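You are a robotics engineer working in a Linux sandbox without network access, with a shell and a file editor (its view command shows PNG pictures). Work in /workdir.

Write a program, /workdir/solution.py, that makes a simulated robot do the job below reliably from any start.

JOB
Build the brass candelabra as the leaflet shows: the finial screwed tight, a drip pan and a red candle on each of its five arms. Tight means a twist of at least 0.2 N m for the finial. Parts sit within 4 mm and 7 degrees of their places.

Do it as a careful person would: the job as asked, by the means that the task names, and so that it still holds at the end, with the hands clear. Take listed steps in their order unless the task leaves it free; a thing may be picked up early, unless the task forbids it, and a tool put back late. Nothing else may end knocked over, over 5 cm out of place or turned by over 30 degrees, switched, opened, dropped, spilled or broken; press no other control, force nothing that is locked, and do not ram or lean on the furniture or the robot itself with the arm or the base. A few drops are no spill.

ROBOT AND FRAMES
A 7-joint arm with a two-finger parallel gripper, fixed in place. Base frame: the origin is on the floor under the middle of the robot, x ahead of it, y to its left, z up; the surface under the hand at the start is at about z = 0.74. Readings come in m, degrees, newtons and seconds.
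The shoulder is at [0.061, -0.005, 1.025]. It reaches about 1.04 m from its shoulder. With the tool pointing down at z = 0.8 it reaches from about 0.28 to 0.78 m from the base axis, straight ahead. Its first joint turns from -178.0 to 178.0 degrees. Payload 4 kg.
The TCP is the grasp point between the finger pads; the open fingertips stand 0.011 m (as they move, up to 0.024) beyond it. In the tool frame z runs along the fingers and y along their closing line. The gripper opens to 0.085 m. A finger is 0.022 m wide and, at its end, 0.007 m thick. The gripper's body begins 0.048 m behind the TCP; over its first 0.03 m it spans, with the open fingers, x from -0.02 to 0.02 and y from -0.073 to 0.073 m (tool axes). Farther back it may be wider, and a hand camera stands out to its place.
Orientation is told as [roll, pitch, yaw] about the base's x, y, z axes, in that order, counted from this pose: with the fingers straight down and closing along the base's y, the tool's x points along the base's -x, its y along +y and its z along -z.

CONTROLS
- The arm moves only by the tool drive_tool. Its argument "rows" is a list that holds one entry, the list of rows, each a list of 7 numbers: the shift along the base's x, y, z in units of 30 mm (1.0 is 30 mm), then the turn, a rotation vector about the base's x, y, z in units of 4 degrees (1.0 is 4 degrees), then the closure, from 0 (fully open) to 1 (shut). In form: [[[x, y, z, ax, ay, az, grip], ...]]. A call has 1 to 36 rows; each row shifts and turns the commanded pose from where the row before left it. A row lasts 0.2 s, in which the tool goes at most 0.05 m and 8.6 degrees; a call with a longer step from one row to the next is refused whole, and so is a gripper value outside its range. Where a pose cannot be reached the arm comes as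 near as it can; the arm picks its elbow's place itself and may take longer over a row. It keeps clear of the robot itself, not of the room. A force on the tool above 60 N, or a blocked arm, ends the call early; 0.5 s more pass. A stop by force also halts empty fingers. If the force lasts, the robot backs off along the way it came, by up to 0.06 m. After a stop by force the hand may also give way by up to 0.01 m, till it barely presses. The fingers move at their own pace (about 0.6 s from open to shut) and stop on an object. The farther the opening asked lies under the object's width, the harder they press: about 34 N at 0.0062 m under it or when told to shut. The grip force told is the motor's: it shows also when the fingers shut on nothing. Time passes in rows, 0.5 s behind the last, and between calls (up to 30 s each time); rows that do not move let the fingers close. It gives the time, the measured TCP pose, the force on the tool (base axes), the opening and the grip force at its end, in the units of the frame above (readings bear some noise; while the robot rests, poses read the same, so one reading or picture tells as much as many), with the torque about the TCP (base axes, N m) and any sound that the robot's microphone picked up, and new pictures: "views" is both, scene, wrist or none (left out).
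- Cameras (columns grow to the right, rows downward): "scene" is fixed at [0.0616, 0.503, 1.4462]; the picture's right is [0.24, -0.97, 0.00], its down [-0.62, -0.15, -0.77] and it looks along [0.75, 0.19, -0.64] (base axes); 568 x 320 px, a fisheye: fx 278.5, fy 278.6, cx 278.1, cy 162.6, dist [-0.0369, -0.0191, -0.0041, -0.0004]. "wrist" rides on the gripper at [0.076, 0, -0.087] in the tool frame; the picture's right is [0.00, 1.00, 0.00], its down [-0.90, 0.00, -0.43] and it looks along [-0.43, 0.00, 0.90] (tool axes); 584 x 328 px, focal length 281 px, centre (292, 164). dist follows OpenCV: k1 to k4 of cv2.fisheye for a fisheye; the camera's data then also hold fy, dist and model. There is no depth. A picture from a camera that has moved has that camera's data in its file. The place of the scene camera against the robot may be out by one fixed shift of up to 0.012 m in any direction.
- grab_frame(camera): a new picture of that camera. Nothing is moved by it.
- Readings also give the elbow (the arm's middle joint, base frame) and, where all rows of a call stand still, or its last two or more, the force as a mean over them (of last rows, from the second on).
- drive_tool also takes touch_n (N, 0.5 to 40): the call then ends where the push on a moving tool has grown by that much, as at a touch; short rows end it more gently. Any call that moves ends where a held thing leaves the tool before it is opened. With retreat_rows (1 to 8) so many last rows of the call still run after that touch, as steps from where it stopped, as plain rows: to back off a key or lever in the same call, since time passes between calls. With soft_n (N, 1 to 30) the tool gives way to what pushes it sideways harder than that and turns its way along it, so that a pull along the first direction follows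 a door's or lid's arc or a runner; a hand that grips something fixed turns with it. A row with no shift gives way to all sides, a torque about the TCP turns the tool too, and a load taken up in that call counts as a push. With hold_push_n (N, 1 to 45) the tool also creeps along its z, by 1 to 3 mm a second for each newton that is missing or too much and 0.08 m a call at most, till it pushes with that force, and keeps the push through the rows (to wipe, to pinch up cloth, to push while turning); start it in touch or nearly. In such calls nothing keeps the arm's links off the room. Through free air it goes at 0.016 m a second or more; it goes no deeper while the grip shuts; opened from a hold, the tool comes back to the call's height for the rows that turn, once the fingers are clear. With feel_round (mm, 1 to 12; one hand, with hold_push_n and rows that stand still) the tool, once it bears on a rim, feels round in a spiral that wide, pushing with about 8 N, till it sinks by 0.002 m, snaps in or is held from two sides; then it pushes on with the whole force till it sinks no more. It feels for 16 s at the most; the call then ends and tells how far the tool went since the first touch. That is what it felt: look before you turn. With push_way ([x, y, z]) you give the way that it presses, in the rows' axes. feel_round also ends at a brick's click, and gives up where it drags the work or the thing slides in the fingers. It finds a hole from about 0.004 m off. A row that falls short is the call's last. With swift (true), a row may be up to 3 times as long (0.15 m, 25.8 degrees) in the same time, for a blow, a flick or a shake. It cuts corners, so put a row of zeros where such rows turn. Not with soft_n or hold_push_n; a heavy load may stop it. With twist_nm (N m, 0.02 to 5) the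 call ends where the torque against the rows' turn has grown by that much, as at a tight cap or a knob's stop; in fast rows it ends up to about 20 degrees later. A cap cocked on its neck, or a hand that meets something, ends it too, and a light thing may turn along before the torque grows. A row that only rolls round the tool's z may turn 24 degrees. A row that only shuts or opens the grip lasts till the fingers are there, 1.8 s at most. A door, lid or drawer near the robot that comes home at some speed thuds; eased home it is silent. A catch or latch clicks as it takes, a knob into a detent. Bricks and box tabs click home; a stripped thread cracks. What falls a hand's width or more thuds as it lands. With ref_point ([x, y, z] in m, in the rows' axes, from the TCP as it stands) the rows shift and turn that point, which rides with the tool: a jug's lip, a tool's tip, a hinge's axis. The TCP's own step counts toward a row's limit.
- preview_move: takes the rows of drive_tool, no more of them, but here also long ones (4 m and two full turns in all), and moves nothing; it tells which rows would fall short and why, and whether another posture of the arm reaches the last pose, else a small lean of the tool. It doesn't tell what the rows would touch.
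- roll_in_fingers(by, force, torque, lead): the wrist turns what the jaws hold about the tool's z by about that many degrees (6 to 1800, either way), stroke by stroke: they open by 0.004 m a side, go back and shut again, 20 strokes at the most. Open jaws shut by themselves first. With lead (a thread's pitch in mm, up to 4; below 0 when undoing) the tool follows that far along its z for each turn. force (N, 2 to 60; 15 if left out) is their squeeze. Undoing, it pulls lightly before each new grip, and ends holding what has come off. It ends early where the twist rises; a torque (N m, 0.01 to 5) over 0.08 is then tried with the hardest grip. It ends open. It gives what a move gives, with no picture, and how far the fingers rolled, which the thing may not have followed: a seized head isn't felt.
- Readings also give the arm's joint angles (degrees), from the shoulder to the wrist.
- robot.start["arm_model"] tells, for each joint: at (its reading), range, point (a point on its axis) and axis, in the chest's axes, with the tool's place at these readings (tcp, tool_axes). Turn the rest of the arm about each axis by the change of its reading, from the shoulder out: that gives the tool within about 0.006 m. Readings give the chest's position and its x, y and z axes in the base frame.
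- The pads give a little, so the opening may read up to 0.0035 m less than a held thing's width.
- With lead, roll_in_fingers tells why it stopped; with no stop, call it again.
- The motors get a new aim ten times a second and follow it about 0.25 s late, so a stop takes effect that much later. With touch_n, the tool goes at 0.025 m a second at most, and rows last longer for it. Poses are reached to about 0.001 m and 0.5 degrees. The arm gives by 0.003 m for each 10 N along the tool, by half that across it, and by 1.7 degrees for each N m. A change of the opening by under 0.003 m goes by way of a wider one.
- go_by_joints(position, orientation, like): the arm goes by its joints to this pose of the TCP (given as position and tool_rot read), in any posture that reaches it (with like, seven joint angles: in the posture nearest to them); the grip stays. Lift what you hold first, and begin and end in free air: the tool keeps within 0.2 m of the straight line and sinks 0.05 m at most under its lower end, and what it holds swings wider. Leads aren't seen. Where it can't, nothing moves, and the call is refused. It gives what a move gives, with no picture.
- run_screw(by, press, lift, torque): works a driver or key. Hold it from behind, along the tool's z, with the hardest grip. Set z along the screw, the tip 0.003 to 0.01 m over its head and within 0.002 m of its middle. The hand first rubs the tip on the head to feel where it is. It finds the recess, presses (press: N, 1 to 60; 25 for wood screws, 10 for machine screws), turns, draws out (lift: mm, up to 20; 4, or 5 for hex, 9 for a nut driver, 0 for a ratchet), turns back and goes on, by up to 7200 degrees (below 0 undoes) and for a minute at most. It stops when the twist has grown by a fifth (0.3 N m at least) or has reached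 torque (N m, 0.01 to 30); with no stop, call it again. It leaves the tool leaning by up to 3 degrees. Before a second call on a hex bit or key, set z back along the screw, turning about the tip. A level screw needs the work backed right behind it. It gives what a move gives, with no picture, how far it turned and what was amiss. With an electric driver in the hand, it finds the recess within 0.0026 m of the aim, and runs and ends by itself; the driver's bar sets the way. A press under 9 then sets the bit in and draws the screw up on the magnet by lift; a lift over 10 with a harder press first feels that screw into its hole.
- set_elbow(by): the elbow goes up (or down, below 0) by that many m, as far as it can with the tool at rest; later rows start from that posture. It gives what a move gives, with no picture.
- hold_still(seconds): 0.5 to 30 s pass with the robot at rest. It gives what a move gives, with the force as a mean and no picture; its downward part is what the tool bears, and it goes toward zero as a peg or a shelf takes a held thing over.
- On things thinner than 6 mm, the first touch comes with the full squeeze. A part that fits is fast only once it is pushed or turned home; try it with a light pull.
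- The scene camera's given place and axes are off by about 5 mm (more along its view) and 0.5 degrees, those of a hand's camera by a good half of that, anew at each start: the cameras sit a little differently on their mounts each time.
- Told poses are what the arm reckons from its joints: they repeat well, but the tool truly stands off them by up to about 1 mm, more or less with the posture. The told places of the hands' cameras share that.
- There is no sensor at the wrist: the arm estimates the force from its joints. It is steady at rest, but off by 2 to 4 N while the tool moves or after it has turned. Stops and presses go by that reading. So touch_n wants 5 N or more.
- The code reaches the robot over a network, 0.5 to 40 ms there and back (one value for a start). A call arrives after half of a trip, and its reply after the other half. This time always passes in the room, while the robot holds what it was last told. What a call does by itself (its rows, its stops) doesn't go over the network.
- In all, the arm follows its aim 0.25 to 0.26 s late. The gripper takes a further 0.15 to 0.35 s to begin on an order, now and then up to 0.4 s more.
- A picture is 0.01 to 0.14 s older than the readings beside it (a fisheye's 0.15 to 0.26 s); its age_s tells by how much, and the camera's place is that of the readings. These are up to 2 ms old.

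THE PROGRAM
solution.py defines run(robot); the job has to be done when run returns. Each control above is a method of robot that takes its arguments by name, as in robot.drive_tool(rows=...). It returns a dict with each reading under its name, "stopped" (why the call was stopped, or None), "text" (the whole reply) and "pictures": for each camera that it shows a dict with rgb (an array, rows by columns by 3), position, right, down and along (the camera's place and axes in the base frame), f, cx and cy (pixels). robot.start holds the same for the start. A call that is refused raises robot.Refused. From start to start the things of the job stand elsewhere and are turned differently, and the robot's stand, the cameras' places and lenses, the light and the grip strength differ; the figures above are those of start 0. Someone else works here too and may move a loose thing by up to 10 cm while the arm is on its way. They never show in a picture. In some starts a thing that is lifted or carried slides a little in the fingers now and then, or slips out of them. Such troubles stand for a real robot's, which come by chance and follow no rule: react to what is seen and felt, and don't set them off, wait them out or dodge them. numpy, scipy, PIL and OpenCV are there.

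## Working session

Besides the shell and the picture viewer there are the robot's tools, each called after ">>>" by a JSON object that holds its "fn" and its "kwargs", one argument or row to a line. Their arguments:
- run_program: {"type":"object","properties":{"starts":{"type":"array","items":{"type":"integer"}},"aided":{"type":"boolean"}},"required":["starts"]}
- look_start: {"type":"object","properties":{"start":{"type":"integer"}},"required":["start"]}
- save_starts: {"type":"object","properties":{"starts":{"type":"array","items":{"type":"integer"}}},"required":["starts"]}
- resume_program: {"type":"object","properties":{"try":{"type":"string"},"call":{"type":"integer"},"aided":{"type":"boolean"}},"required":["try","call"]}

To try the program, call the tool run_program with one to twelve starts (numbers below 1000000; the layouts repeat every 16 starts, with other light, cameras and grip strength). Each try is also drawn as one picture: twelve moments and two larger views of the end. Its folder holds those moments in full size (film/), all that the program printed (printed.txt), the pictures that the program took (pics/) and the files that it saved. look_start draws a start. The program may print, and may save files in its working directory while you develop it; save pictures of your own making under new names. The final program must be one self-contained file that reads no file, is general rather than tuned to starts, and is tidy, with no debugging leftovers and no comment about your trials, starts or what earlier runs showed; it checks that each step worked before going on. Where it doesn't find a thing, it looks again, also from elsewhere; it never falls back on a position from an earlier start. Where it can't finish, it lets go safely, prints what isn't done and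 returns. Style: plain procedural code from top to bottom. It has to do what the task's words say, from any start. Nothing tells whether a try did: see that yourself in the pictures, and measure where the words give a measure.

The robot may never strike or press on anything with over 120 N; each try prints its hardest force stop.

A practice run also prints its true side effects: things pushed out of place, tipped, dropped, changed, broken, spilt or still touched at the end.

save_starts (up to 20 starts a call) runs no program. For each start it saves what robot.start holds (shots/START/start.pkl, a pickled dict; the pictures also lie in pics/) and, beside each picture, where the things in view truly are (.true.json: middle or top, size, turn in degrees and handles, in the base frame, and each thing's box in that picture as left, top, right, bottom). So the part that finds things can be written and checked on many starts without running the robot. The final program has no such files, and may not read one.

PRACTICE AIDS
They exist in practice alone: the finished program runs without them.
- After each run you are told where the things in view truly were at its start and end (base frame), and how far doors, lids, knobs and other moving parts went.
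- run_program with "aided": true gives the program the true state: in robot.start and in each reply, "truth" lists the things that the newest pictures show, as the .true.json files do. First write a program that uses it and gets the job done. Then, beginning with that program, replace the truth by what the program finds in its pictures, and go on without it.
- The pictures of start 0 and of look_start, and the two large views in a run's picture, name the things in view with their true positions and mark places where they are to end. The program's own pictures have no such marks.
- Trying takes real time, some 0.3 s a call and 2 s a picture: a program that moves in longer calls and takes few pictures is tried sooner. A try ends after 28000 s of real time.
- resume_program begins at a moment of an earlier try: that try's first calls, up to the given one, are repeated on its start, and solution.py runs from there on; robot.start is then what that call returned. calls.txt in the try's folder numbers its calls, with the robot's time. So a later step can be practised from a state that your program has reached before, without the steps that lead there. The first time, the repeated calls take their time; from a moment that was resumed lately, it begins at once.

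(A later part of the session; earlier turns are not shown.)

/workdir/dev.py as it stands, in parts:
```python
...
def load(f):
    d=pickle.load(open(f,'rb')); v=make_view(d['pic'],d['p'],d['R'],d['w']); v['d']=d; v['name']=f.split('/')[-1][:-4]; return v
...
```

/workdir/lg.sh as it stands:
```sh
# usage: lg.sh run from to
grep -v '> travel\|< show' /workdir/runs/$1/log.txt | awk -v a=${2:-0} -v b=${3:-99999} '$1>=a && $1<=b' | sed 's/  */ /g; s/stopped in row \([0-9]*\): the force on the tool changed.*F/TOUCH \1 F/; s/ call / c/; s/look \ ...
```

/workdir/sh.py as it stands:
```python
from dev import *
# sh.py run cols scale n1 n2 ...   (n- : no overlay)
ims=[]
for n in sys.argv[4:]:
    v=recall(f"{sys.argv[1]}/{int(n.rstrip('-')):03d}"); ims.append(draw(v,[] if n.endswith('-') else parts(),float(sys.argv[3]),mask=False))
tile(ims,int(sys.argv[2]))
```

>>> {"fn": "run_program", "kwargs": {
  "starts": [0,1,4,5,14,15,2,3,6,7,9,11],
  "aided": true
}}

```text
start 0: the program ran to its end; ended at 2922 s after 1224 calls; force stops 0; side effects: none; picture: runs/016_start0/film.png
truly, at the start (base frame, m): candelabra foot middle [0.303, 0.576, 0.837], turned -55.0 degrees; thick baluster middle [0.188, 0.428, 0.767], turned -45.0 degrees; five socket hub middle [0.134, 0.475, 0.751], turned -66.0 degrees; hub cover middle [0.232, 0.335, 0.745], turned -24.0 degrees; slim baluster middle [0.275, 0.446, 0.762], turned -39.0 degrees; candelabra arm middle [0.054, 0.802, 0.791], turned 46.0 degrees; drip pan middle [0.401, 0.487, 0.745], turned -68.0 degrees; dinner candle middle [0.489, 0.453, 0.803], turned -36.0 degrees; candelabra arm middle [0.088, 0.769, 0.791], turned 46.0 degrees; drip pan middle [0.455, 0.367, 0.745], turned -60.0 degrees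; dinner candle middle [0.528, 0.426, 0.803], turned -36.0 degrees; candelabra arm middle [0.122, 0.737, 0.791], turned 46.0 degrees; drip pan middle [0.539, 0.275, 0.745], turned -63.0 degrees; dinner candle middle [0.566, 0.398, 0.803], turned -36.0 degrees; candelabra arm middle [0.155, 0.704, 0.791], turned 46.0 degrees; drip pan middle [0.31, 0.288, 0.745], turned -46.0 degrees
truly, at the end (base frame, m): candelabra foot middle [0.303, 0.576, 0.837], turned -55.0 degrees; thick baluster middle [0.303, 0.576, 0.803], turned 35.0 degrees; five socket hub middle [0.304, 0.576, 0.842], turned -124.0 degrees; hub cover middle [0.303, 0.576, 0.87], turned -150.0 degrees; slim baluster middle [0.303, 0.575, 0.898], turned -92.0 degrees; candelabra arm middle [0.377, 0.603, 0.847], turned 20.0 degrees; drip pan middle [0.215, 0.602, 0.749], turned -10.0 degrees; dinner candle middle [0.489, 0.453, 0.803], turned -36.0 degrees; candelabra arm middle [0.261, 0.512, 0.847], turned -124.0 degrees; drip pan middle [0.455, 0.367, 0.745], turned -60.0 degrees; dinner candle middle [0.528, 0.426, 0.803], turned -36.0 degrees; candelabra arm middle [0.352, 0.515, 0.847], turned -52.0 degrees; drip pan middle [0.539, 0.275, 0.745], turned -63.0 degrees; dinner candle middle [0.566, 0.398, 0.803], turned -36.0 degrees; candelabra arm middle [0.229, 0.597, 0.847], turned 164.0 degrees; drip pan middle [0.31, 0.288, 0.745], turned -46.0 degrees
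Trying again: the thick slipped out of the fingers.
Trying again: the arm slipped out of the fingers.
Trying again: the fingers did not get hold of the pan.
Trying again: the pan slipped out of the fingers.
Trying again: there is no room to grip the pan.
Trying again: there is no room to grip the pan.
Trying again: there is no room to grip the pan.
Trying again: there is no room to grip the pan.
Trying again: there is no room to grip the pan.
Trying again: there is no room to grip the pan.
Trying again: there is no room to grip the pan.
Trying again: there is no room to grip the pan.
Trying again: there is no room to grip the pan.
Trying again: there is no room to grip the pan.
Trying again: there is no room to grip the pan.
Trying again: there is no room to grip the pan.
Trying again: there is no room to grip the pan.
Not done: drip pans (0 of 5 on), candles (0 of 5 on)
mounted 11 tight True time 2921.9

start 1: the simulator could not run this start; take another

start 4: the program did not end by itself; ended at 305 s after 169 calls; force stops 0; side effects: none; picture: runs/016_start4/film.png
truly, at the start (base frame, m): candelabra foot middle [0.321, 0.572, 0.837], turned -57.0 degrees; thick baluster middle [0.207, 0.508, 0.767], turned -47.0 degrees; five socket hub middle [0.152, 0.459, 0.751], turned -53.0 degrees; hub cover middle [0.225, 0.347, 0.745], turned -12.0 degrees; slim baluster middle [0.296, 0.372, 0.762], turned -40.0 degrees; candelabra arm middle [0.076, 0.812, 0.791], turned 50.0 degrees; drip pan middle [0.371, 0.412, 0.745], turned -47.0 degrees; dinner candle middle [0.497, 0.447, 0.803], turned -48.0 degrees; candelabra arm middle [0.112, 0.782, 0.791], turned 50.0 degrees; drip pan middle [0.481, 0.324, 0.745], turned -23.0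 degrees; dinner candle middle [0.528, 0.411, 0.803], turned -48.0 degrees; candelabra arm middle [0.148, 0.751, 0.791], turned 50.0 degrees; drip pan middle [0.555, 0.219, 0.745], turned -38.0 degrees; dinner candle middle [0.559, 0.376, 0.803], turned -48.0 degrees; candelabra arm middle [0.183, 0.721, 0.791], turned 50.0 degrees; drip pan middle [0.352, 0.256, 0.745], turned -66.0 degrees
truly, at the end (base frame, m): candelabra foot middle [0.324, 0.542, 0.837], turned -57.0 degrees; thick baluster middle [0.324, 0.541, 0.803], turned -3.0 degrees; five socket hub middle [0.325, 0.542, 0.842], turned -170.0 degrees; hub cover middle [0.225, 0.347, 0.745], turned -12.0 degrees; slim baluster middle [0.296, 0.372, 0.762], turned -40.0 degrees; candelabra arm middle [0.076, 0.812, 0.791], turned 50.0 degrees; drip pan middle [0.071, 0.57, 0.745], turned -37.0 degrees; dinner candle middle [0.497, 0.447, 0.803], turned -48.0 degrees; candelabra arm middle [0.112, 0.782, 0.791], turned 50.0 degrees; drip pan middle [0.481, 0.324, 0.745], turned -23.0 degrees; dinner candle middle [0.528, 0.411, 0.803], turned -48.0 degrees; candelabra arm middle [0.148, 0.751, 0.791], turned 50.0 degrees; drip pan middle [0.555, 0.219, 0.745], turned -38.0 degrees; dinner candle middle [0.559, 0.376, 0.803], turned -48.0 degrees; candelabra arm middle [0.183, 0.721, 0.791], turned 50.0 degrees; drip pan middle [0.352, 0.256, 0.745], turned -66.0 degrees
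Trying again: the arm slipped out of the fingers.

start 5: the program ran to its end; ended at 1725 s after 788 calls; force stops 0; side effects: none; picture: runs/016_start5/film.png
truly, at the start (base frame, m): candelabra foot middle [0.323, 0.571, 0.837], turned -44.0 degrees; thick baluster middle [0.178, 0.535, 0.767], turned -52.0 degrees; five socket hub middle [0.122, 0.452, 0.751], turned -41.0 degrees; hub cover middle [0.219, 0.42, 0.745], turned -81.0 degrees; slim baluster middle [0.303, 0.443, 0.762], turned -63.0 degrees; candelabra arm middle [0.059, 0.815, 0.791], turned 45.0 degrees; drip pan middle [0.391, 0.457, 0.745], turned -66.0 degrees; dinner candle middle [0.521, 0.482, 0.803], turned -45.0 degrees; candelabra arm middle [0.092, 0.782, 0.791], turned 45.0 degrees; drip pan middle [0.441, 0.385, 0.745], turned -62.0 degrees; dinner candle middle [0.554, 0.449, 0.803], turned -45.0 degrees; candelabra arm middle [0.125, 0.748, 0.791], turned 45.0 degrees; drip pan middle [0.539, 0.193, 0.745], turned -12.0 degrees; dinner candle middle [0.587, 0.416, 0.803], turned -45.0 degrees; candelabra arm middle [0.158, 0.715, 0.791], turned 45.0 degrees; drip pan middle [0.331, 0.28, 0.745], turned -83.0 degrees
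truly, at the end (base frame, m): candelabra foot middle [0.323, 0.571, 0.837], turned -44.0 degrees; five socket hub middle [0.323, 0.572, 0.842], turned -47.0 degrees; hub cover middle [0.323, 0.571, 0.87], turned -8.0 degrees; slim baluster middle [0.323, 0.571, 0.898], turned -138.0 degrees; candelabra arm middle [0.285, 0.504, 0.847], turned -119.0 degrees; drip pan middle [0.202, 0.595, 0.864], turned -172.0 degrees; dinner candle middle [0.308, 0.694, 0.92], turned 40.0 degrees; candelabra arm middle [0.376, 0.516, 0.847], turned -46.0 degrees; drip pan middle [0.307, 0.695, 0.864], turned -109.0 degrees; dinner candle middle [0.434, 0.624, 0.92], turned 32.0 degrees; candelabra arm middle [0.393, 0.605, 0.847], turned 25.0 degrees; drip pan middle [0.263, 0.464, 0.864], turned 152.0 degrees; dinner candle middle [0.202, 0.596, 0.92], turned 53.0 degrees; candelabra arm middle [0.313, 0.649, 0.847], turned 97.0 degrees; drip pan middle [0.435, 0.624, 0.864], turned -157.0 degrees; dinner candle middle [0.408, 0.483, 0.92], turned 25.0 degrees
Trying again: the arm slipped out of the fingers.
Trying again: the pan slipped out of the fingers.
Trying again: the candle slipped out of the fingers.
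The candelabra is built.
mounted 21 tight True time 1725.4

start 14: the program ran to its end; ended at 1621 s after 742 calls; force stops 0; side effects: none; picture: runs/016_start14/film.png
truly, at the start (base frame, m): candelabra foot middle [0.297, 0.563, 0.837], turned -46.0 degrees; thick baluster middle [0.155, 0.545, 0.767], turned -44.0 degrees; five socket hub middle [0.148, 0.448, 0.751], turned -41.0 degrees; hub cover middle [0.211, 0.373, 0.745], turned -15.0 degrees; slim baluster middle [0.338, 0.454, 0.762], turned -21.0 degrees; candelabra arm middle [-0.018, 0.739, 0.791], turned 43.0 degrees; drip pan middle [0.373, 0.397, 0.745], turned -51.0 degrees; dinner candle middle [0.5, 0.416, 0.803], turned -37.0 degrees; candelabra arm middle [0.014, 0.705, 0.791], turned 43.0 degrees; drip pan middle [0.479, 0.329, 0.745], turned -47.0 degrees; dinner candle middle [0.538, 0.388, 0.803], turned -37.0 degrees; candelabra arm middle [0.046, 0.671, 0.791], turned 43.0 degrees; drip pan middle [0.533, 0.267, 0.745], turned -34.0 degrees; dinner candle middle [0.575, 0.36, 0.803], turned -37.0 degrees; candelabra arm middle [0.078, 0.637, 0.791], turned 43.0 degrees; drip pan middle [0.31, 0.328, 0.745], turned -46.0 degrees
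truly, at the end (base frame, m): candelabra foot middle [0.297, 0.563, 0.837], turned -46.0 degrees; thick baluster middle [0.297, 0.563, 0.803], turned 172.0 degrees; five socket hub middle [0.298, 0.562, 0.842], turned -12.0 degrees; hub cover middle [0.298, 0.563, 0.87], turned -127.0 degrees; slim baluster middle [0.298, 0.562, 0.898], turned -120.0 degrees; candelabra arm middle [0.305, 0.485, 0.847], turned -84.0 degrees; drip pan middle [0.36, 0.669, 0.864], turned -66.0 degrees; dinner candle middle [0.36, 0.668, 0.92], turned 45.0 degrees; candelabra arm middle [0.337, 0.629, 0.847], turned 60.0 degrees; drip pan middle [0.417, 0.535, 0.864], turned -110.0 degrees; dinner candle middle [0.215, 0.654, 0.92], turned 51.0 degrees; candelabra arm middle [0.246, 0.62, 0.847], turned 132.0 degrees; drip pan middle [0.31, 0.439, 0.864], turned -24.0 degrees; dinner candle middle [0.418, 0.535, 0.92], turned 26.0 degrees; candelabra arm middle [0.373, 0.545, 0.847], turned -12.0 degrees; drip pan middle [0.215, 0.654, 0.864], turned -73.0 degrees
Trying again: the slim slipped out of the fingers.
Trying again: the arm slipped out of the fingers.
Trying again: the candle slipped out of the fingers.
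The candelabra is built.
mounted 21 tight True time 1620.8

start 15: the program ran to its end; ended at 2154 s after 903 calls; force stops 0; side effects: none; picture: runs/016_start15/film.png
truly, at the start (base frame, m): candelabra foot middle [0.32, 0.576, 0.837], turned -15.0 degrees; thick baluster middle [0.123, 0.522, 0.767], turned -47.0 degrees; five socket hub middle [0.201, 0.477, 0.751], turned -66.0 degrees; hub cover middle [0.277, 0.321, 0.745], turned -56.0 degrees; slim baluster middle [0.241, 0.406, 0.762], turned -23.0 degrees; candelabra arm middle [0.1, 0.828, 0.791], turned 42.0 degrees; drip pan middle [0.392, 0.406, 0.745], turned -48.0 degrees; dinner candle middle [0.502, 0.476, 0.803], turned -58.0 degrees; candelabra arm middle [0.132, 0.793, 0.791], turned 42.0 degrees; drip pan middle [0.461, 0.338, 0.745], turned -54.0 degrees; dinner candle middle [0.528, 0.437, 0.803], turned -58.0 degrees; candelabra arm middle [0.163, 0.758, 0.791], turned 42.0 degrees; drip pan middle [0.544, 0.202, 0.745], turned -37.0 degrees; dinner candle middle [0.553, 0.397, 0.803], turned -58.0 degrees; candelabra arm middle [0.194, 0.722, 0.791], turned 42.0 degrees; drip pan middle [0.374, 0.293, 0.745], turned -48.0 degrees
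truly, at the end (base frame, m): candelabra foot middle [0.32, 0.576, 0.837], turned -15.0 degrees; thick baluster middle [0.32, 0.576, 0.803], turned 119.0 degrees; five socket hub middle [0.321, 0.576, 0.842], turned -168.0 degrees; hub cover middle [0.277, 0.321, 0.745], turned -56.0 degrees; slim baluster middle [0.241, 0.406, 0.762], turned -23.0 degrees; candelabra arm middle [0.1, 0.828, 0.791], turned 42.0 degrees; drip pan middle [0.392, 0.406, 0.745], turned -48.0 degrees; dinner candle middle [0.502, 0.476, 0.803], turned -58.0 degrees; candelabra arm middle [0.132, 0.793, 0.791], turned 42.0 degrees; drip pan middle [0.461, 0.338, 0.745], turned -54.0 degrees; dinner candle middle [0.528, 0.437, 0.803], turned -58.0 degrees; candelabra arm middle [0.163, 0.758, 0.791], turned 42.0 degrees; drip pan middle [0.544, 0.202, 0.745], turned -37.0 degrees; dinner candle middle [0.553, 0.397, 0.803], turned -58.0 degrees; candelabra arm middle [0.194, 0.722, 0.791], turned 42.0 degrees; drip pan middle [0.374, 0.293, 0.745], turned -48.0 degrees
Trying again: the thick slipped out of the fingers.
Trying again: the finial slipped out of the fingers.
Trying again: there is no room to grip the finial.
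Trying again: there is no room to grip the finial.
Trying again: there is no room to grip the finial.
Trying again: there is no room to grip the finial.
Trying again: there is no room to grip the finial.
Trying again: there is no room to grip the finial.
Trying again: there is no room to grip the finial.
Trying again: there is no room to grip the finial.
Trying again: there is no room to grip the finial.
Trying again: there is no room to grip the finial.
Trying again: there is no room to grip the finial.
Trying again: there is no room to grip the finial.
Trying again: there is no room to grip the finial.
Trying again: there is no room to grip the finial.
Not done: arms (0 of 5 on), hub cover (0 of 1 on), slim baluster (0 of 1 on), finial (0 of 1 on), drip pans (0 of 5 on), candles (0 of 5 on), tightening the finial
mounted 3 tight False time 2154.2

start 2: the simulator could not run this start; take another

start 3: the simulator could not run this start; take another

start 6: the simulator could not run this start; take another

start 7: the program ran to its end; ended at 1603 s after 738 calls; force stops 0; side effects: none; picture: runs/016_start7/film.png
truly, at the start (base frame, m): candelabra foot middle [0.304, 0.53, 0.837], turned -45.0 degrees; thick baluster middle [0.169, 0.568, 0.767], turned -43.0 degrees; five socket hub middle [0.121, 0.491, 0.751], turned -39.0 degrees; hub cover middle [0.18, 0.394, 0.745], turned -48.0 degrees; slim baluster middle [0.296, 0.345, 0.762], turned -55.0 degrees; candelabra arm middle [0.109, 0.815, 0.791], turned 48.0 degrees; drip pan middle [0.379, 0.42, 0.745], turned -70.0 degrees; dinner candle middle [0.508, 0.49, 0.803], turned -44.0 degrees; candelabra arm middle [0.144, 0.783, 0.791], turned 48.0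 degrees; drip pan middle [0.476, 0.336, 0.745], turned -22.0 degrees; dinner candle middle [0.542, 0.457, 0.803], turned -44.0 degrees; candelabra arm middle [0.178, 0.752, 0.791], turned 48.0 degrees; drip pan middle [0.573, 0.252, 0.745], turned -9.0 degrees; dinner candle middle [0.576, 0.424, 0.803], turned -44.0 degrees; candelabra arm middle [0.213, 0.72, 0.791], turned 48.0 degrees; drip pan middle [0.321, 0.269, 0.745], turned -15.0 degrees
truly, at the end (base frame, m): candelabra foot middle [0.304, 0.53, 0.837], turned -45.0 degrees; thick baluster middle [0.304, 0.53, 0.803], turned -5.0 degrees; five socket hub middle [0.304, 0.53, 0.842], turned 119.0 degrees; hub cover middle [0.304, 0.531, 0.87], turned -17.0 degrees; slim baluster middle [0.304, 0.531, 0.898], turned -117.0 degrees; candelabra arm middle [0.228, 0.516, 0.847], turned -169.0 degrees; drip pan middle [0.388, 0.62, 0.864], turned -134.0 degrees; dinner candle middle [0.389, 0.62, 0.92], turned 39.0 degrees; candelabra arm middle [0.374, 0.497, 0.847], turned -25.0 degrees; drip pan middle [0.246, 0.638, 0.864], turned -90.0 degrees; dinner candle middle [0.245, 0.638, 0.92], turned 46.0 degrees; candelabra arm middle [0.357, 0.587, 0.847], turned 47.0 degrees; drip pan middle [0.288, 0.407, 0.864], turned 24.0 degrees; dinner candle middle [0.416, 0.478, 0.92], turned 28.0 degrees; candelabra arm middle [0.294, 0.453, 0.847], turned -97.0 degrees; drip pan middle [0.416, 0.478, 0.864], turned -97.0 degrees
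Trying again: the fingers did not get hold of the hub.
Trying again: the hub slipped out of the fingers.
Trying again: the pan slipped out of the fingers.
Trying again: the pan slipped out of the fingers.
The candelabra is built.
mounted 21 tight True time 1602.6

start 9: the program ran to its end; ended at 1126 s after 536 calls; force stops 0; side effects: none; picture: runs/016_start9/film.png
truly, at the start (base frame, m): candelabra foot middle [0.286, 0.506, 0.837], turned -45.0 degrees; thick baluster middle [0.115, 0.521, 0.767], turned -18.0 degrees; five socket hub middle [0.155, 0.429, 0.751], turned -36.0 degrees; hub cover middle [0.218, 0.38, 0.745], turned -51.0 degrees; slim baluster middle [0.293, 0.345, 0.762], turned -62.0 degrees; candelabra arm middle [0.109, 0.791, 0.791], turned 43.0 degrees; drip pan middle [0.39, 0.414, 0.745], turned -46.0 degrees; dinner candle middle [0.462, 0.512, 0.803], turned -41.0 degrees; candelabra arm middle [0.141, 0.757, 0.791], turned 43.0 degrees; drip pan middle [0.492, 0.32, 0.745], turned -31.0 degrees; dinner candle middle [0.498, 0.481, 0.803], turned -41.0 degrees; candelabra arm middle [0.173, 0.722, 0.791], turned 43.0 degrees; drip pan middle [0.591, 0.251, 0.745], turned -50.0 degrees; dinner candle middle [0.533, 0.45, 0.803], turned -41.0 degrees; candelabra arm middle [0.205, 0.688, 0.791], turned 43.0 degrees; drip pan middle [0.358, 0.266, 0.745], turned -34.0 degrees
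truly, at the end (base frame, m): candelabra foot middle [0.286, 0.506, 0.837], turned -45.0 degrees; five socket hub middle [0.285, 0.506, 0.842], turned -126.0 degrees; hub cover middle [0.285, 0.506, 0.87], turned 177.0 degrees; slim baluster middle [0.286, 0.506, 0.898], turned -103.0 degrees; candelabra arm middle [0.211, 0.529, 0.847], turned 162.0 degrees; drip pan middle [0.214, 0.406, 0.864], turned -51.0 degrees; dinner candle middle [0.284, 0.629, 0.92], turned -93.0 degrees; candelabra arm middle [0.331, 0.443, 0.847], turned -53.0 degrees; drip pan middle [0.402, 0.544, 0.864], turned -51.0 degrees; dinner candle middle [0.402, 0.545, 0.92], turned 29.0 degrees; candelabra arm middle [0.359, 0.53, 0.847], turned 18.0 degrees; drip pan middle [0.359, 0.406, 0.864], turned 89.0 degrees; dinner candle middle [0.168, 0.543, 0.92], turned 54.0 degrees; candelabra arm middle [0.24, 0.442, 0.847], turned -126.0 degrees; drip pan middle [0.284, 0.628, 0.864], turned -115.0 degrees; dinner candle middle [0.359, 0.407, 0.92], turned 33.0 degrees
The candelabra is built.
mounted 21 tight True time 1126.1

start 11: the program ran to its end; ended at 1066 s after 507 calls; force stops 0; side effects: none; picture: runs/016_start11/film.png
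truly, at the start (base frame, m): candelabra foot middle [0.342, 0.562, 0.837], turned -46.0 degrees; thick baluster middle [0.212, 0.594, 0.767], turned -56.0 degrees; five socket hub middle [0.187, 0.469, 0.751], turned -51.0 degrees; hub cover middle [0.244, 0.371, 0.745], turned -33.0 degrees; slim baluster middle [0.259, 0.447, 0.762], turned -35.0 degrees; candelabra arm middle [-0.001, 0.746, 0.791], turned 48.0 degrees; drip pan middle [0.366, 0.378, 0.745], turned -36.0 degrees; dinner candle middle [0.455, 0.504, 0.803], turned -39.0 degrees; candelabra arm middle [0.034, 0.714, 0.791], turned 48.0 degrees; drip pan middle [0.482, 0.327, 0.745], turned -55.0 degrees; dinner candle middle [0.491, 0.474, 0.803], turned -39.0 degrees; candelabra arm middle [0.068, 0.682, 0.791], turned 48.0 degrees; drip pan middle [0.636, 0.309, 0.745], turned -45.0 degrees; dinner candle middle [0.528, 0.445, 0.803], turned -39.0 degrees; candelabra arm middle [0.103, 0.651, 0.791], turned 48.0 degrees; drip pan middle [0.296, 0.304, 0.745], turned -48.0 degrees
truly, at the end (base frame, m): candelabra foot middle [0.311, 0.588, 0.837], turned -44.0 degrees; five socket hub middle [0.31, 0.589, 0.842], turned -90.0 degrees; hub cover middle [0.311, 0.589, 0.87], turned -111.0 degrees; slim baluster middle [0.31, 0.588, 0.898], turned 25.0 degrees; candelabra arm middle [0.236, 0.565, 0.847], turned -162.0 degrees; drip pan middle [0.382, 0.689, 0.864], turned -93.0 degrees; dinner candle middle [0.428, 0.551, 0.92], turned -105.0 degrees; candelabra arm middle [0.384, 0.565, 0.847], turned -18.0 degrees; drip pan middle [0.427, 0.55, 0.864], turned -76.0 degrees; dinner candle middle [0.238, 0.688, 0.92], turned -81.0 degrees; candelabra arm middle [0.356, 0.652, 0.846],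 turned 54.0 degrees; drip pan middle [0.31, 0.465, 0.864], turned -32.0 degrees; dinner candle middle [0.383, 0.689, 0.92], turned 62.0 degrees; candelabra arm middle [0.31, 0.511, 0.847], turned -90.0 degrees; drip pan middle [0.238, 0.688, 0.864], turned -135.0 degrees; dinner candle middle [0.193, 0.551, 0.92], turned 48.0 degrees
The candelabra is built.
mounted 21 tight True time 1066.3
```

```bash
cd /workdir; ls runs | grep 016; free -m; for s in 0 1 2 3 4 5 6 7 9 11 14 15; do echo "-- $s"; tail -n 2 runs/016_start$s/log.txt | cut -c1-200; done; head -1 runs/016_start4/log.txt; tail -n 3 runs/016_start4/calls.txt | cut -c1-200; dmesg 2>/dev/null | tail -3; cat /sys/fs/cgroup/memory.events /sys/fs/cgroup/memory.peak /sys/fs/cgroup/memory.max; df -h /workdir /tmp; du -sh runs
```

```text
016_start0
016_start1
016_start11
016_start14
016_start15
016_start2
016_start3
016_start4
016_start5
016_start6
016_start7
016_start9
               total        used        free      shared  buff/cache   available
Mem:            3984         405        2944          13         865        3579
Swap:              0           0           0
-- 0
2896.2  > leave
2921.9  end; real 6103 cpu 591
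-- 1
 515.2  > plug_in arm
 515.2    > travel [214.9 525.7 994.3] h46/l50 None True
-- 2
 390.1       # 215 the tool went since the first touch: [0.0006, 0.0016, -0.0096] | stopped in row 2: it sank and bears again, or is held from two sides; the commanded pose is now the measured one F [
 390.1   < enter True miss [  1.    1.8 -10.8] F [0.4, 0.6, 0.6]
-- 3
 383.6   < enter True miss [-0.2 -0.1 -6. ] F [-1.7, 1.7, -1.9]
 385.4   < feel_to miss [ 0.1 -0.4  0.5] F [0.5, 2.0, -1.3]
-- 4
 302.0   > travel [  80.3  520.1 1048.8] h90/l25 0.085 False
 305.1   look 036_survey call 169 q [ 66  15 -27  96  10  46  -5]
-- 5
1722.3  > leave
1725.4  end; real 4272 cpu 175
-- 6
 465.2  > plug_in arm
 465.2    > travel [177.4 478.  994.3] h48/l50 None True
-- 7
1599.2  > leave
1602.6  end; real 3974 cpu 213
-- 9
1122.5  > leave
1126.1  end; real 3474 cpu 112
-- 11
1062.4  > leave
1066.3  end; real 3415 cpu 107
-- 14
1617.1  > leave
1620.8  end; real 4113 cpu 196
-- 15
2143.3  > leave
2154.2  end; real 4205 cpu 488
  cwd /workdir/runs/016_start4 [('cover', 1, 10), ('slim', 1, 6), ('arm', 1, 9)]
167 303.7 s drive_tool
168 304.4 s drive_tool
169 305.1 s drive_tool
Filesystem      Size  Used Avail Use% Mounted on
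/dev/vda        252G  4.2G   78G   6% /
/dev/vda        252G  4.2G   78G   6% /
2.7G	runscat: /sys/fs/cgroup/memory.events: No such file or directory
cat: /sys/fs/cgroup/memory.peak: No such file or directory
cat: /sys/fs/cgroup/memory.max: No such file or directory
```

```bash
cd /workdir; grep -h -B9 "did not get hold" runs/016_start7/log.txt runs/016_start0/log.txt | grep -v "> travel" | cut -c1-210; echo; grep -h -B3 "slipped" runs/016_start7/log.txt | cut -c1-150; grep -h "inspect True\|inspect False" runs/016_start{0,15,7,5,14}/log.txt | cut -c1-150 | uniq -f3 | awk 'NR<8 || NR>18' | head -40
```

```text
  76.1   < feel_to miss [-0.7  0.2  0. ] F [-0.8, -0.8, -4.1]
  79.8    look 010_stack_verify call 43 q [ 52  26 -19  96  16  35 -13]
  79.8    < sits True thick [0.61] err [0.3 1.  1.1] tilt 0.0/0 yaw 46.2/-1.0
  79.8  > pick hub [25,20]
  86.4    elbow [ 34.  48. -57.  98.  21.  45.  62.] -> [ 53.  37. -22.  99. -17.  44.  94.] time_s: 86.4 position: [0.1249, 0.4895, 0.873] tool_rot: [0.2, 24.8, -27.2] forc
  87.8    look 011_pick_confirm call 47 q [ 52  40 -22 100 -17  40  96]
  87.8   < confirm 0.77 err [-0.2  0.6  0.6] tilt 0.0/0 yaw 34.0/-39.0
  90.7    < feel_to miss [ 0.1 -0.5  0. ] F [0.0, -0.9, 1.4]
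  96.4    !! close_on the fingers did not get hold of the hub w 0.0772
--
1390.4    elbow [ 12.  34. -63.  92.  17.  41.  25.] -> [ 38.  22. -17.  93. -26.  43.  59.] time_s: 1390.4 position: [0.3107, 0.5144, 1.0354] tool_rot: [-0.1, 34.9, -82.9] 
1392.2   look 102_study_candelabra call 556 q [ 38  22 -18  93 -26  43  59]
1392.2   < find_rod [303.1 575.7 740. ] 0.89 err [ 0.1 -0.3 -0. ] tilt 0.0/0 yaw 39.8/-55.0
1392.2  < study_candelabra 0.73 err [71.6 56.3 -0.3] tilt 0.1/0 yaw 92.3/164.0; 0.77 err [ 0.8 -0.1  0.7] tilt 0.2/0 yaw 164.3/164.0; 0.78 err [-0.9  0.8  0.7] tilt 0.6/0 yaw -51.9/-52.0; 0.81 err [-0.1  0.3  1
1392.2  > pick pan [25,20,30]
1401.4    look 103_pick_confirm call 559 q [ 100   36    0  106   40   39 -107]
1401.4   < confirm 0.97 err [-0.9 -0.2  0.3] tilt 0.0/0 yaw -0.0/-48.0
1404.6    < feel_to miss [0.3 0.7 0.4] F [0.4, 1.1, -1.0]
1410.6    !! close_on the fingers did not get hold of the pan w 0.0707

 148.8    < feel_to miss [-0.3 -0.3 -0.2] F [0.8, -1.6, 1.1]
 150.5   < close_on w 0.0616 miss [-0.5 -0.1  0.3] F [0.3, -2.9, 2.6]
 152.4      # 81 stopped in row 3: the held thing left the tool; the commanded pose is now the measured one F [0.6, -0.5, 0.1] w 0.0
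 152.4   !! pick the hub slipped out of the fingers w 0.0
--
 320.1    < feel_to miss [ 0.4 -0.4 -0.7] F [-1.8, -0.4, -0.4]
 322.0   < close_on w 0.0541 miss [ 0.1 -0.3 -0.2] F [-0.3, -1.0, -1.2]
 324.0      # 158 stopped in row 3: the held thing left the tool; the commanded pose is now the measured one F [-2.6, -0.8, -1.6] w 0.0
 324.0   !! pick the pan slipped out of the fingers w 0.0
--
 469.0   < free_place [[ 90.  610.  740.6],h180/l180,False]
 469.0    > travel [ 86.4 610.  805. ] h0/l25 None False
 470.5        # 229 stopped in row 1: the held thing left the tool; the commanded pose is now the measured one F [0.2, -0.9, 0.1] w 0.0
 470.5     !! travel the pan slipped out of the fingers w 0.0
 162.5   < inspect True thick fallen [190.7 475.4 760.8] err [-0.   0.   0.1] tilt 95.6/96 yaw -3.1/44.0
 239.8   < inspect True thick fallen [ 28.9 548.  760.8] err [ 0.2 -0.4 -0.1] tilt 96.0/96 yaw -126.6/-77.0
 603.6   < inspect True arm fallen [ 58.5 703.3 820.2] err [-0.3 -0.4  0.4] tilt 2.2/2 yaw 47.2/47.0
 705.8   < inspect True arm fallen [ 29.7 695.1 752.7] err [ 0.3  0.6 -0.4] tilt 73.8/73 yaw -120.7/-121.0
1571.1   < inspect True pan fallen [214.5 602.2 753.8] err [ 0.3 -0.1 -0.5] tilt 170.5/172 yaw 139.4/-10.0
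1683.2   < inspect True pan fallen [214.5 602.2 754.1] err [ 0.4 -0.1 -0.1] tilt 170.5/172 yaw -133.2/-10.0
1795.9   < inspect True pan fallen [214.5 602.4 753.6] err [ 0.4  0.2 -0.6] tilt 169.9/172 yaw -174.1/-10.0
 296.8   < inspect True thick loose [ 55.9 603.2 740.1] err [-0.1 -0.8  0.6] tilt 0.0/0 yaw 0.0/-158.0
 498.4   < inspect True finial fallen [461.9 515.3 753.8] no truth
 620.0   < inspect True finial fallen [462.6 515.6 755.3] no truth
 755.0   < inspect True finial fallen [462.2 515.5 754.2] no truth
 887.4   < inspect True finial fallen [462.8 515.8 755.2] no truth
1014.3   < inspect True finial fallen [462.6 515.7 754.8] no truth
1141.0   < inspect True finial fallen [462.2 515.  751.9] no truth
1263.6   < inspect True finial fallen [463.1 515.6 754.3] no truth
1395.6   < inspect True finial fallen [462.6 515.7 754.9] no truth
1522.7   < inspect True finial fallen [462.2 515.1 753. ] no truth
1646.1   < inspect True finial fallen [462.1 515.4 753.4] no truth
1768.2   < inspect True finial fallen [462.4 515.7 753.9] no truth
1893.7   < inspect True finial fallen [462.2 515.5 753.7] no truth
2020.9   < inspect True finial fallen [462.8 515.5 754.5] no truth
2143.3   < inspect True finial fallen [462.8 515.6 754.9] no truth
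 247.8   < inspect True hub loose [185.2 499.7 740.6] err [ 0.2 -0.3  0.6] tilt 0.0/0 yaw 34.0/-37.0
 424.4   < inspect True pan loose [378.6 420.1 740.6] err [-0.4  0.1  0.9] tilt 0.0/0 yaw 0.0/-68.0
 568.9   < inspect True pan loose [379.5 420.  740.6] err [0.5 0.  0.9] tilt 0.0/0 yaw 0.0/-66.0
 383.3   < inspect True arm fallen [208.3 555.8 746.8] err [ 0.6 -1.2 -0. ] tilt 83.3/84 yaw 75.7/76.0
 477.7   < inspect True arm fallen [147.6 462.7 748.1] err [ 0.4 -0.5 -0.9] tilt 76.3/75 yaw 121.8/122.0
1273.3   < inspect True pan loose [483.6 330.8 740. ] err [-0.4 -0.2  0.3] tilt 0.0/0 yaw -0.0/-177.0
1515.9   < inspect True candle loose [520.2 480.6 748. ] err [ 0.2 -0.4 -0. ] tilt 0.0/0 yaw -0.0/-55.0
 228.3   < inspect True slim loose [486.6 233.1 739.9] err [-0.4  0.1  0.4] tilt 0.0/0 yaw -0.0/-77.0
 598.0   < inspect True arm fallen [292.6 768.2 752.5] err [-1.   0.5 -1.8] tilt 132.6/133 yaw -45.4/-45.0
 691.7   < inspect True arm fallen [579.5 185.6 748.7] err [-0.   0.9 -0.4] tilt 75.7/75 yaw -146.3/-146.0
1562.0   < inspect True candle loose [346.3 382.4 739.9] err [ -71.7 -152.6 -125.1] tilt 0.0/0 yaw 0.0/26.0
```

```bash
cd /workdir; grep -h "elbow" runs/016_start*/log.txt | wc -l; grep -h "elbow" runs/016_start9/log.txt | head -8 | cut -c1-200; grep -c "regain" runs/016_start*/log.txt | tr '\n' ' '; grep -h "sits False\|GONE\|check_work\|< roll" runs/016_start*/log.txt | cut -c1-150
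```

```text
202
  32.7    elbow [  0.  42. -77.  97.  24.  58.  48.] -> [ 25.  23. -27.  97. -17.  56.  84.] time_s: 32.7 position: [0.2852, 0.4056, 0.9886] tool_rot: [0.0, 25.1, -55.1] for
 125.8    elbow [ 20.  45. -59. 103.  27.  56.  80.] -> [ 45.  31. -16. 104.  -8.  51. 114.] time_s: 125.8 position: [0.2213, 0.3803, 0.8729] tool_rot: [0.0, 15.1, -12.4] fo
 177.2    elbow [ 11.  47. -44.  91.   8.  47.  72.] -> [ 30.  39. -12.  92. -24.  49.  98.] time_s: 177.2 position: [0.3914, 0.4116, 0.8729] tool_rot: [-0.1, 25.1, -58.6] f
 890.1    elbow [ 61.  47.  42.  86.  -9.  46. -61.] -> [ 51.  42.  22.  86.  12.  46. -77.] time_s: 890.1 position: [0.5884, 0.2513, 0.874] tool_rot: [-0.2, 25.0, 145.3] fo
 906.2     elbow [ -8.  40. -67. 104.  23.  44.  42.] -> [ 18.  24. -22. 105. -20.  44.  81.] time_s: 906.2 position: [0.3709, 0.3524, 0.9381] tool_rot: [0.0, 24.9, -76.3] fo
runs/016_start0/log.txt:7 runs/016_start1/log.txt:2 runs/016_start11/log.txt:0 runs/016_start14/log.txt:2 runs/016_start15/log.txt:17 runs/016_start2/log.txt:0 runs/016_start3/log.txt:0 runs/016_start4/log.txt:0 runs/016_start5/log.txt:10 runs/016_start6/log.txt:0 runs/016_start7/log.txt:1 runs/016_start9/log.txt:1 1371.3   < roll the twist at the wrist rose to the torque asked for z 947.8
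 714.0   < roll the twist at the wrist rose to the torque asked for z 949.3
1046.5  > check_work
1051.6    look 076_check_work_study_candelabra call 498 q [ 74  20 -12  87  37  54 -65]
1055.5    look 077_check_work_study_candelabra call 501 q [ 38   9 -33 113  22  15 -20]
1062.4    look 078_check_work_study_candelabra call 505 q [ 32  22 -27  86 -17  48  50]
1062.4  < check_work True
1164.1   < roll the twist at the wrist rose to the torque asked for z 948.4
1598.7  > check_work
1604.2    look 140_check_work_study_candelabra call 733 q [102  17  25  93  22  47 -55]
1610.4    look 141_check_work_study_candelabra call 736 q [ 12   8 -60 117  34  16 -31]
1617.1    look 142_check_work_study_candelabra call 740 q [ 25  20 -34  91 -16  46  50]
1617.1  < check_work True
1076.4   < roll the twist at the wrist rose to the torque asked for z 947.5
1706.8  > check_work
1711.7    look 141_check_work_study_candelabra call 774 q [ 68  20 -20  89  41  55 -69]
1715.7    look 142_check_work_study_candelabra call 777 q [ 29   8 -40 115  25  14 -23]
1722.3    look 143_check_work_study_candelabra call 781 q [ 34  20 -21  88 -22  49  55]
1722.3  < check_work True
1237.8   < roll the twist at the wrist rose to the torque asked for z 948.5
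1584.8  > check_work
1590.5    look 135_check_work_study_candelabra call 730 q [ 84  13   1  96  33  51 -65]
1594.9    look 136_check_work_study_candelabra call 733 q [ 68  -1   3 123  -1  13   2]
1599.2    look 137_check_work_study_candelabra call 736 q [ 53  13   8  97 -36  52  67]
1599.2  < check_work True
 768.0   < roll the twist at the wrist rose to the torque asked for z 948.7
1100.8  > check_work
1105.8    look 080_check_work_study_candelabra call 524 q [ 85  10   0 101  34  51 -67]
1109.8    look 081_check_work_study_candelabra call 527 q [ 90  -6  22 127  14  14 -14]
1122.5    look 082_check_work_study_candelabra call 533 q [ 47   9   1 101 -35  51  68]
1122.5  < check_work True
```

```bash
cd /workdir; sh lg.sh 016_start7 96 153 170 | grep -v " pic\|elbow"; sh lg.sh 016_start0 1410 1500 170 | grep -v " pic\|elbow"; grep "travel" runs/016_start0/log.txt | awk '$1>1390 && $1<1480' | cut -c1-100 | sed -n '1,2p;10,12p'; grep "travel" runs/016_start7/log.txt | awk '$1>79 && $1<150' | cut -c1-100 | sed -n '1,2p;9,12p'; python - <<'E'
import pickle,glob
for f in ['016_start0/103','016_start0/107','016_start7/011','016_start7/015']:
    d=pickle.load(open(glob.glob(f'runs/{f}*')[0],'rb')); print(f,[(t['name'][:9],t['centre']) for t in d['truth'] if ('pan' in t['name'] if 'start0' in f else 'socket' in t['name'])])
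E
```

```text
 96.4 !! close_on the fingers did not get hold of the hub w 0.0772
 96.4 > survey
 128.9 < find_rod [304.2 530.8 740.6] 0.90 err [0.2 0.8 0.6] tilt 0.0/0 yaw -0.0/-45.0
 128.9 < survey fix [-0.9 -2.7 -1.8] [-1.2 -2.9 1.7] table 0.7406 missing [] fallen []
 145.9 < confirm 0.73 err [-0. -0.3 0.6] tilt 0.0/0 yaw -36.0/-35.0
 148.8 < feel_to miss [-0.3 -0.3 -0.2] F [0.8, -1.6, 1.1]
 150.5 < close_on w 0.0616 miss [-0.5 -0.1 0.3] F [0.3, -2.9, 2.6]
 152.4 # 81 stopped in row 3: the held thing left the tool; the commanded pose is now the measured one F [0.6, -0.5, 0.1] w 0.0
 152.4 > survey
1410.6 !! close_on the fingers did not get hold of the pan w 0.0707
1410.6 > survey
1447.7 < find_rod [303.1 576.1 740. ] 0.53 err [ 0.1 0.1 -0. ] tilt 0.0/0 yaw 39.3/-55.0
1447.7 < survey fix [-0.8 0.4 -5.9] [-0.4 -0.8 3.1] table 0.7400 missing [] fallen []
1447.7 > study_candelabra
1466.3 < find_rod [303.2 575.8 740. ] 0.91 err [ 0.2 -0.2 -0. ] tilt 0.0/0 yaw 39.3/-55.0
1466.3 < study_candelabra 0.73 err [71.8 56. 0.1] tilt 0.5/0 yaw 92.5/164.0; 0.78 err [ 1. -0.1 0.9] tilt 0.5/0 yaw 164.3/164.0; 0.81 err [-0.7 0.9 0.8] tilt 0.5/0 yaw -5
1474.4 < confirm 0.95 err [-0.4 -0.5 0.3] tilt 0.0/0 yaw -0.0/-52.0
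1477.5 < feel_to miss [ 0.1 -0.4 -0.1] F [0.0, -2.3, -1.0]
1479.7 < close_on w 0.0553 miss [ 0. 0.2 -0.2] F [0.1, -1.3, -0.2]
1480.9 > onto_cup pan
1483.1 STAGED DROP [222.5 557.9 972. ]
1487.3 !! travel the pan slipped out of the fingers w 0.0
1487.3 > survey
1392.2   > travel [106.9 488.4 839.4] h24/l25 0.07 False
1410.6   > travel [ 390.5  345.  1059.3] h40/l40 0.085 False
1456.1   > travel [ 267.8  492.7 1022.1] h67/l45 0.085 False
1460.2   > travel [ 310.7  514.6 1035.5] h97/l35 0.085 False
1466.3   > travel [164.4 471.1 839.4] h47/l25 0.07 False
  79.8   > travel [125.  489.3 841.2] h153/l25 0.0766 False
  96.4   > travel [ 392.   346.7 1061.4] h40/l40 0.085 False
 128.9   > travel [180.4 499.8 841.2] h6/l25 0.0766 False
016_start0/103 [('drip pan', [0.111, 0.49, 0.745]), ('drip pan', [0.455, 0.367, 0.745]), ('drip pan', [0.539, 0.275, 0.745]), ('drip pan', [0.31, 0.288, 0.745])]
016_start0/107 [('drip pan', [0.167, 0.474, 0.745]), ('drip pan', [0.455, 0.367, 0.745]), ('drip pan', [0.539, 0.275, 0.745]), ('drip pan', [0.31, 0.288, 0.745])]
016_start7/011 [('five sock', [0.121, 0.491, 0.751])]
016_start7/015 [('five sock', [0.185, 0.5, 0.751])]
```

```bash
cd /workdir; grep "look " runs/016_start15/log.txt | awk '$1>440 && $1<500' | cut -c1-60; python sh.py 016_start15 2 1.3 $(grep "look " runs/016_start15/log.txt | awk '$1>455 && $1<500 {print substr($3,1,3)}' | tail -2) $(grep "look " runs/016_start0/log.txt | awk '$1>1540 && $1<1572 {print "x"}' | head -0); cp v/t.png v/a.png; python sh.py 016_start0 2 1.3 $(grep "look " runs/016_start0/log.txt | awk '$1>1540 && $1<1572 {print substr($3,1,3)"-"}' | tail -2); python -c "
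import cv2,numpy as np; cv2.imwrite('v/t.png',np.vstack([cv2.imread('v/a.png'),cv2.imread('v/t.png')]))"
```

```text
 441.5   look 045_survey call 207 q [ 66  16   5 108  30  19
 444.7   look 046_survey call 210 q [ 70  20 -10 103  27  19
 447.7   look 047_survey call 213 q [ 64  15 -29  96  10  46
 462.2     look 048_inspect_look_round call 216 q [ 62  40  
 486.0     look 049_inspect_look_round call 223 q [  86   36
 494.2     look 050_inspect_look_round call 227 q [ 48  63 -
 498.4     look 051_inspect_look_round call 230 q [ 45  59 -
```

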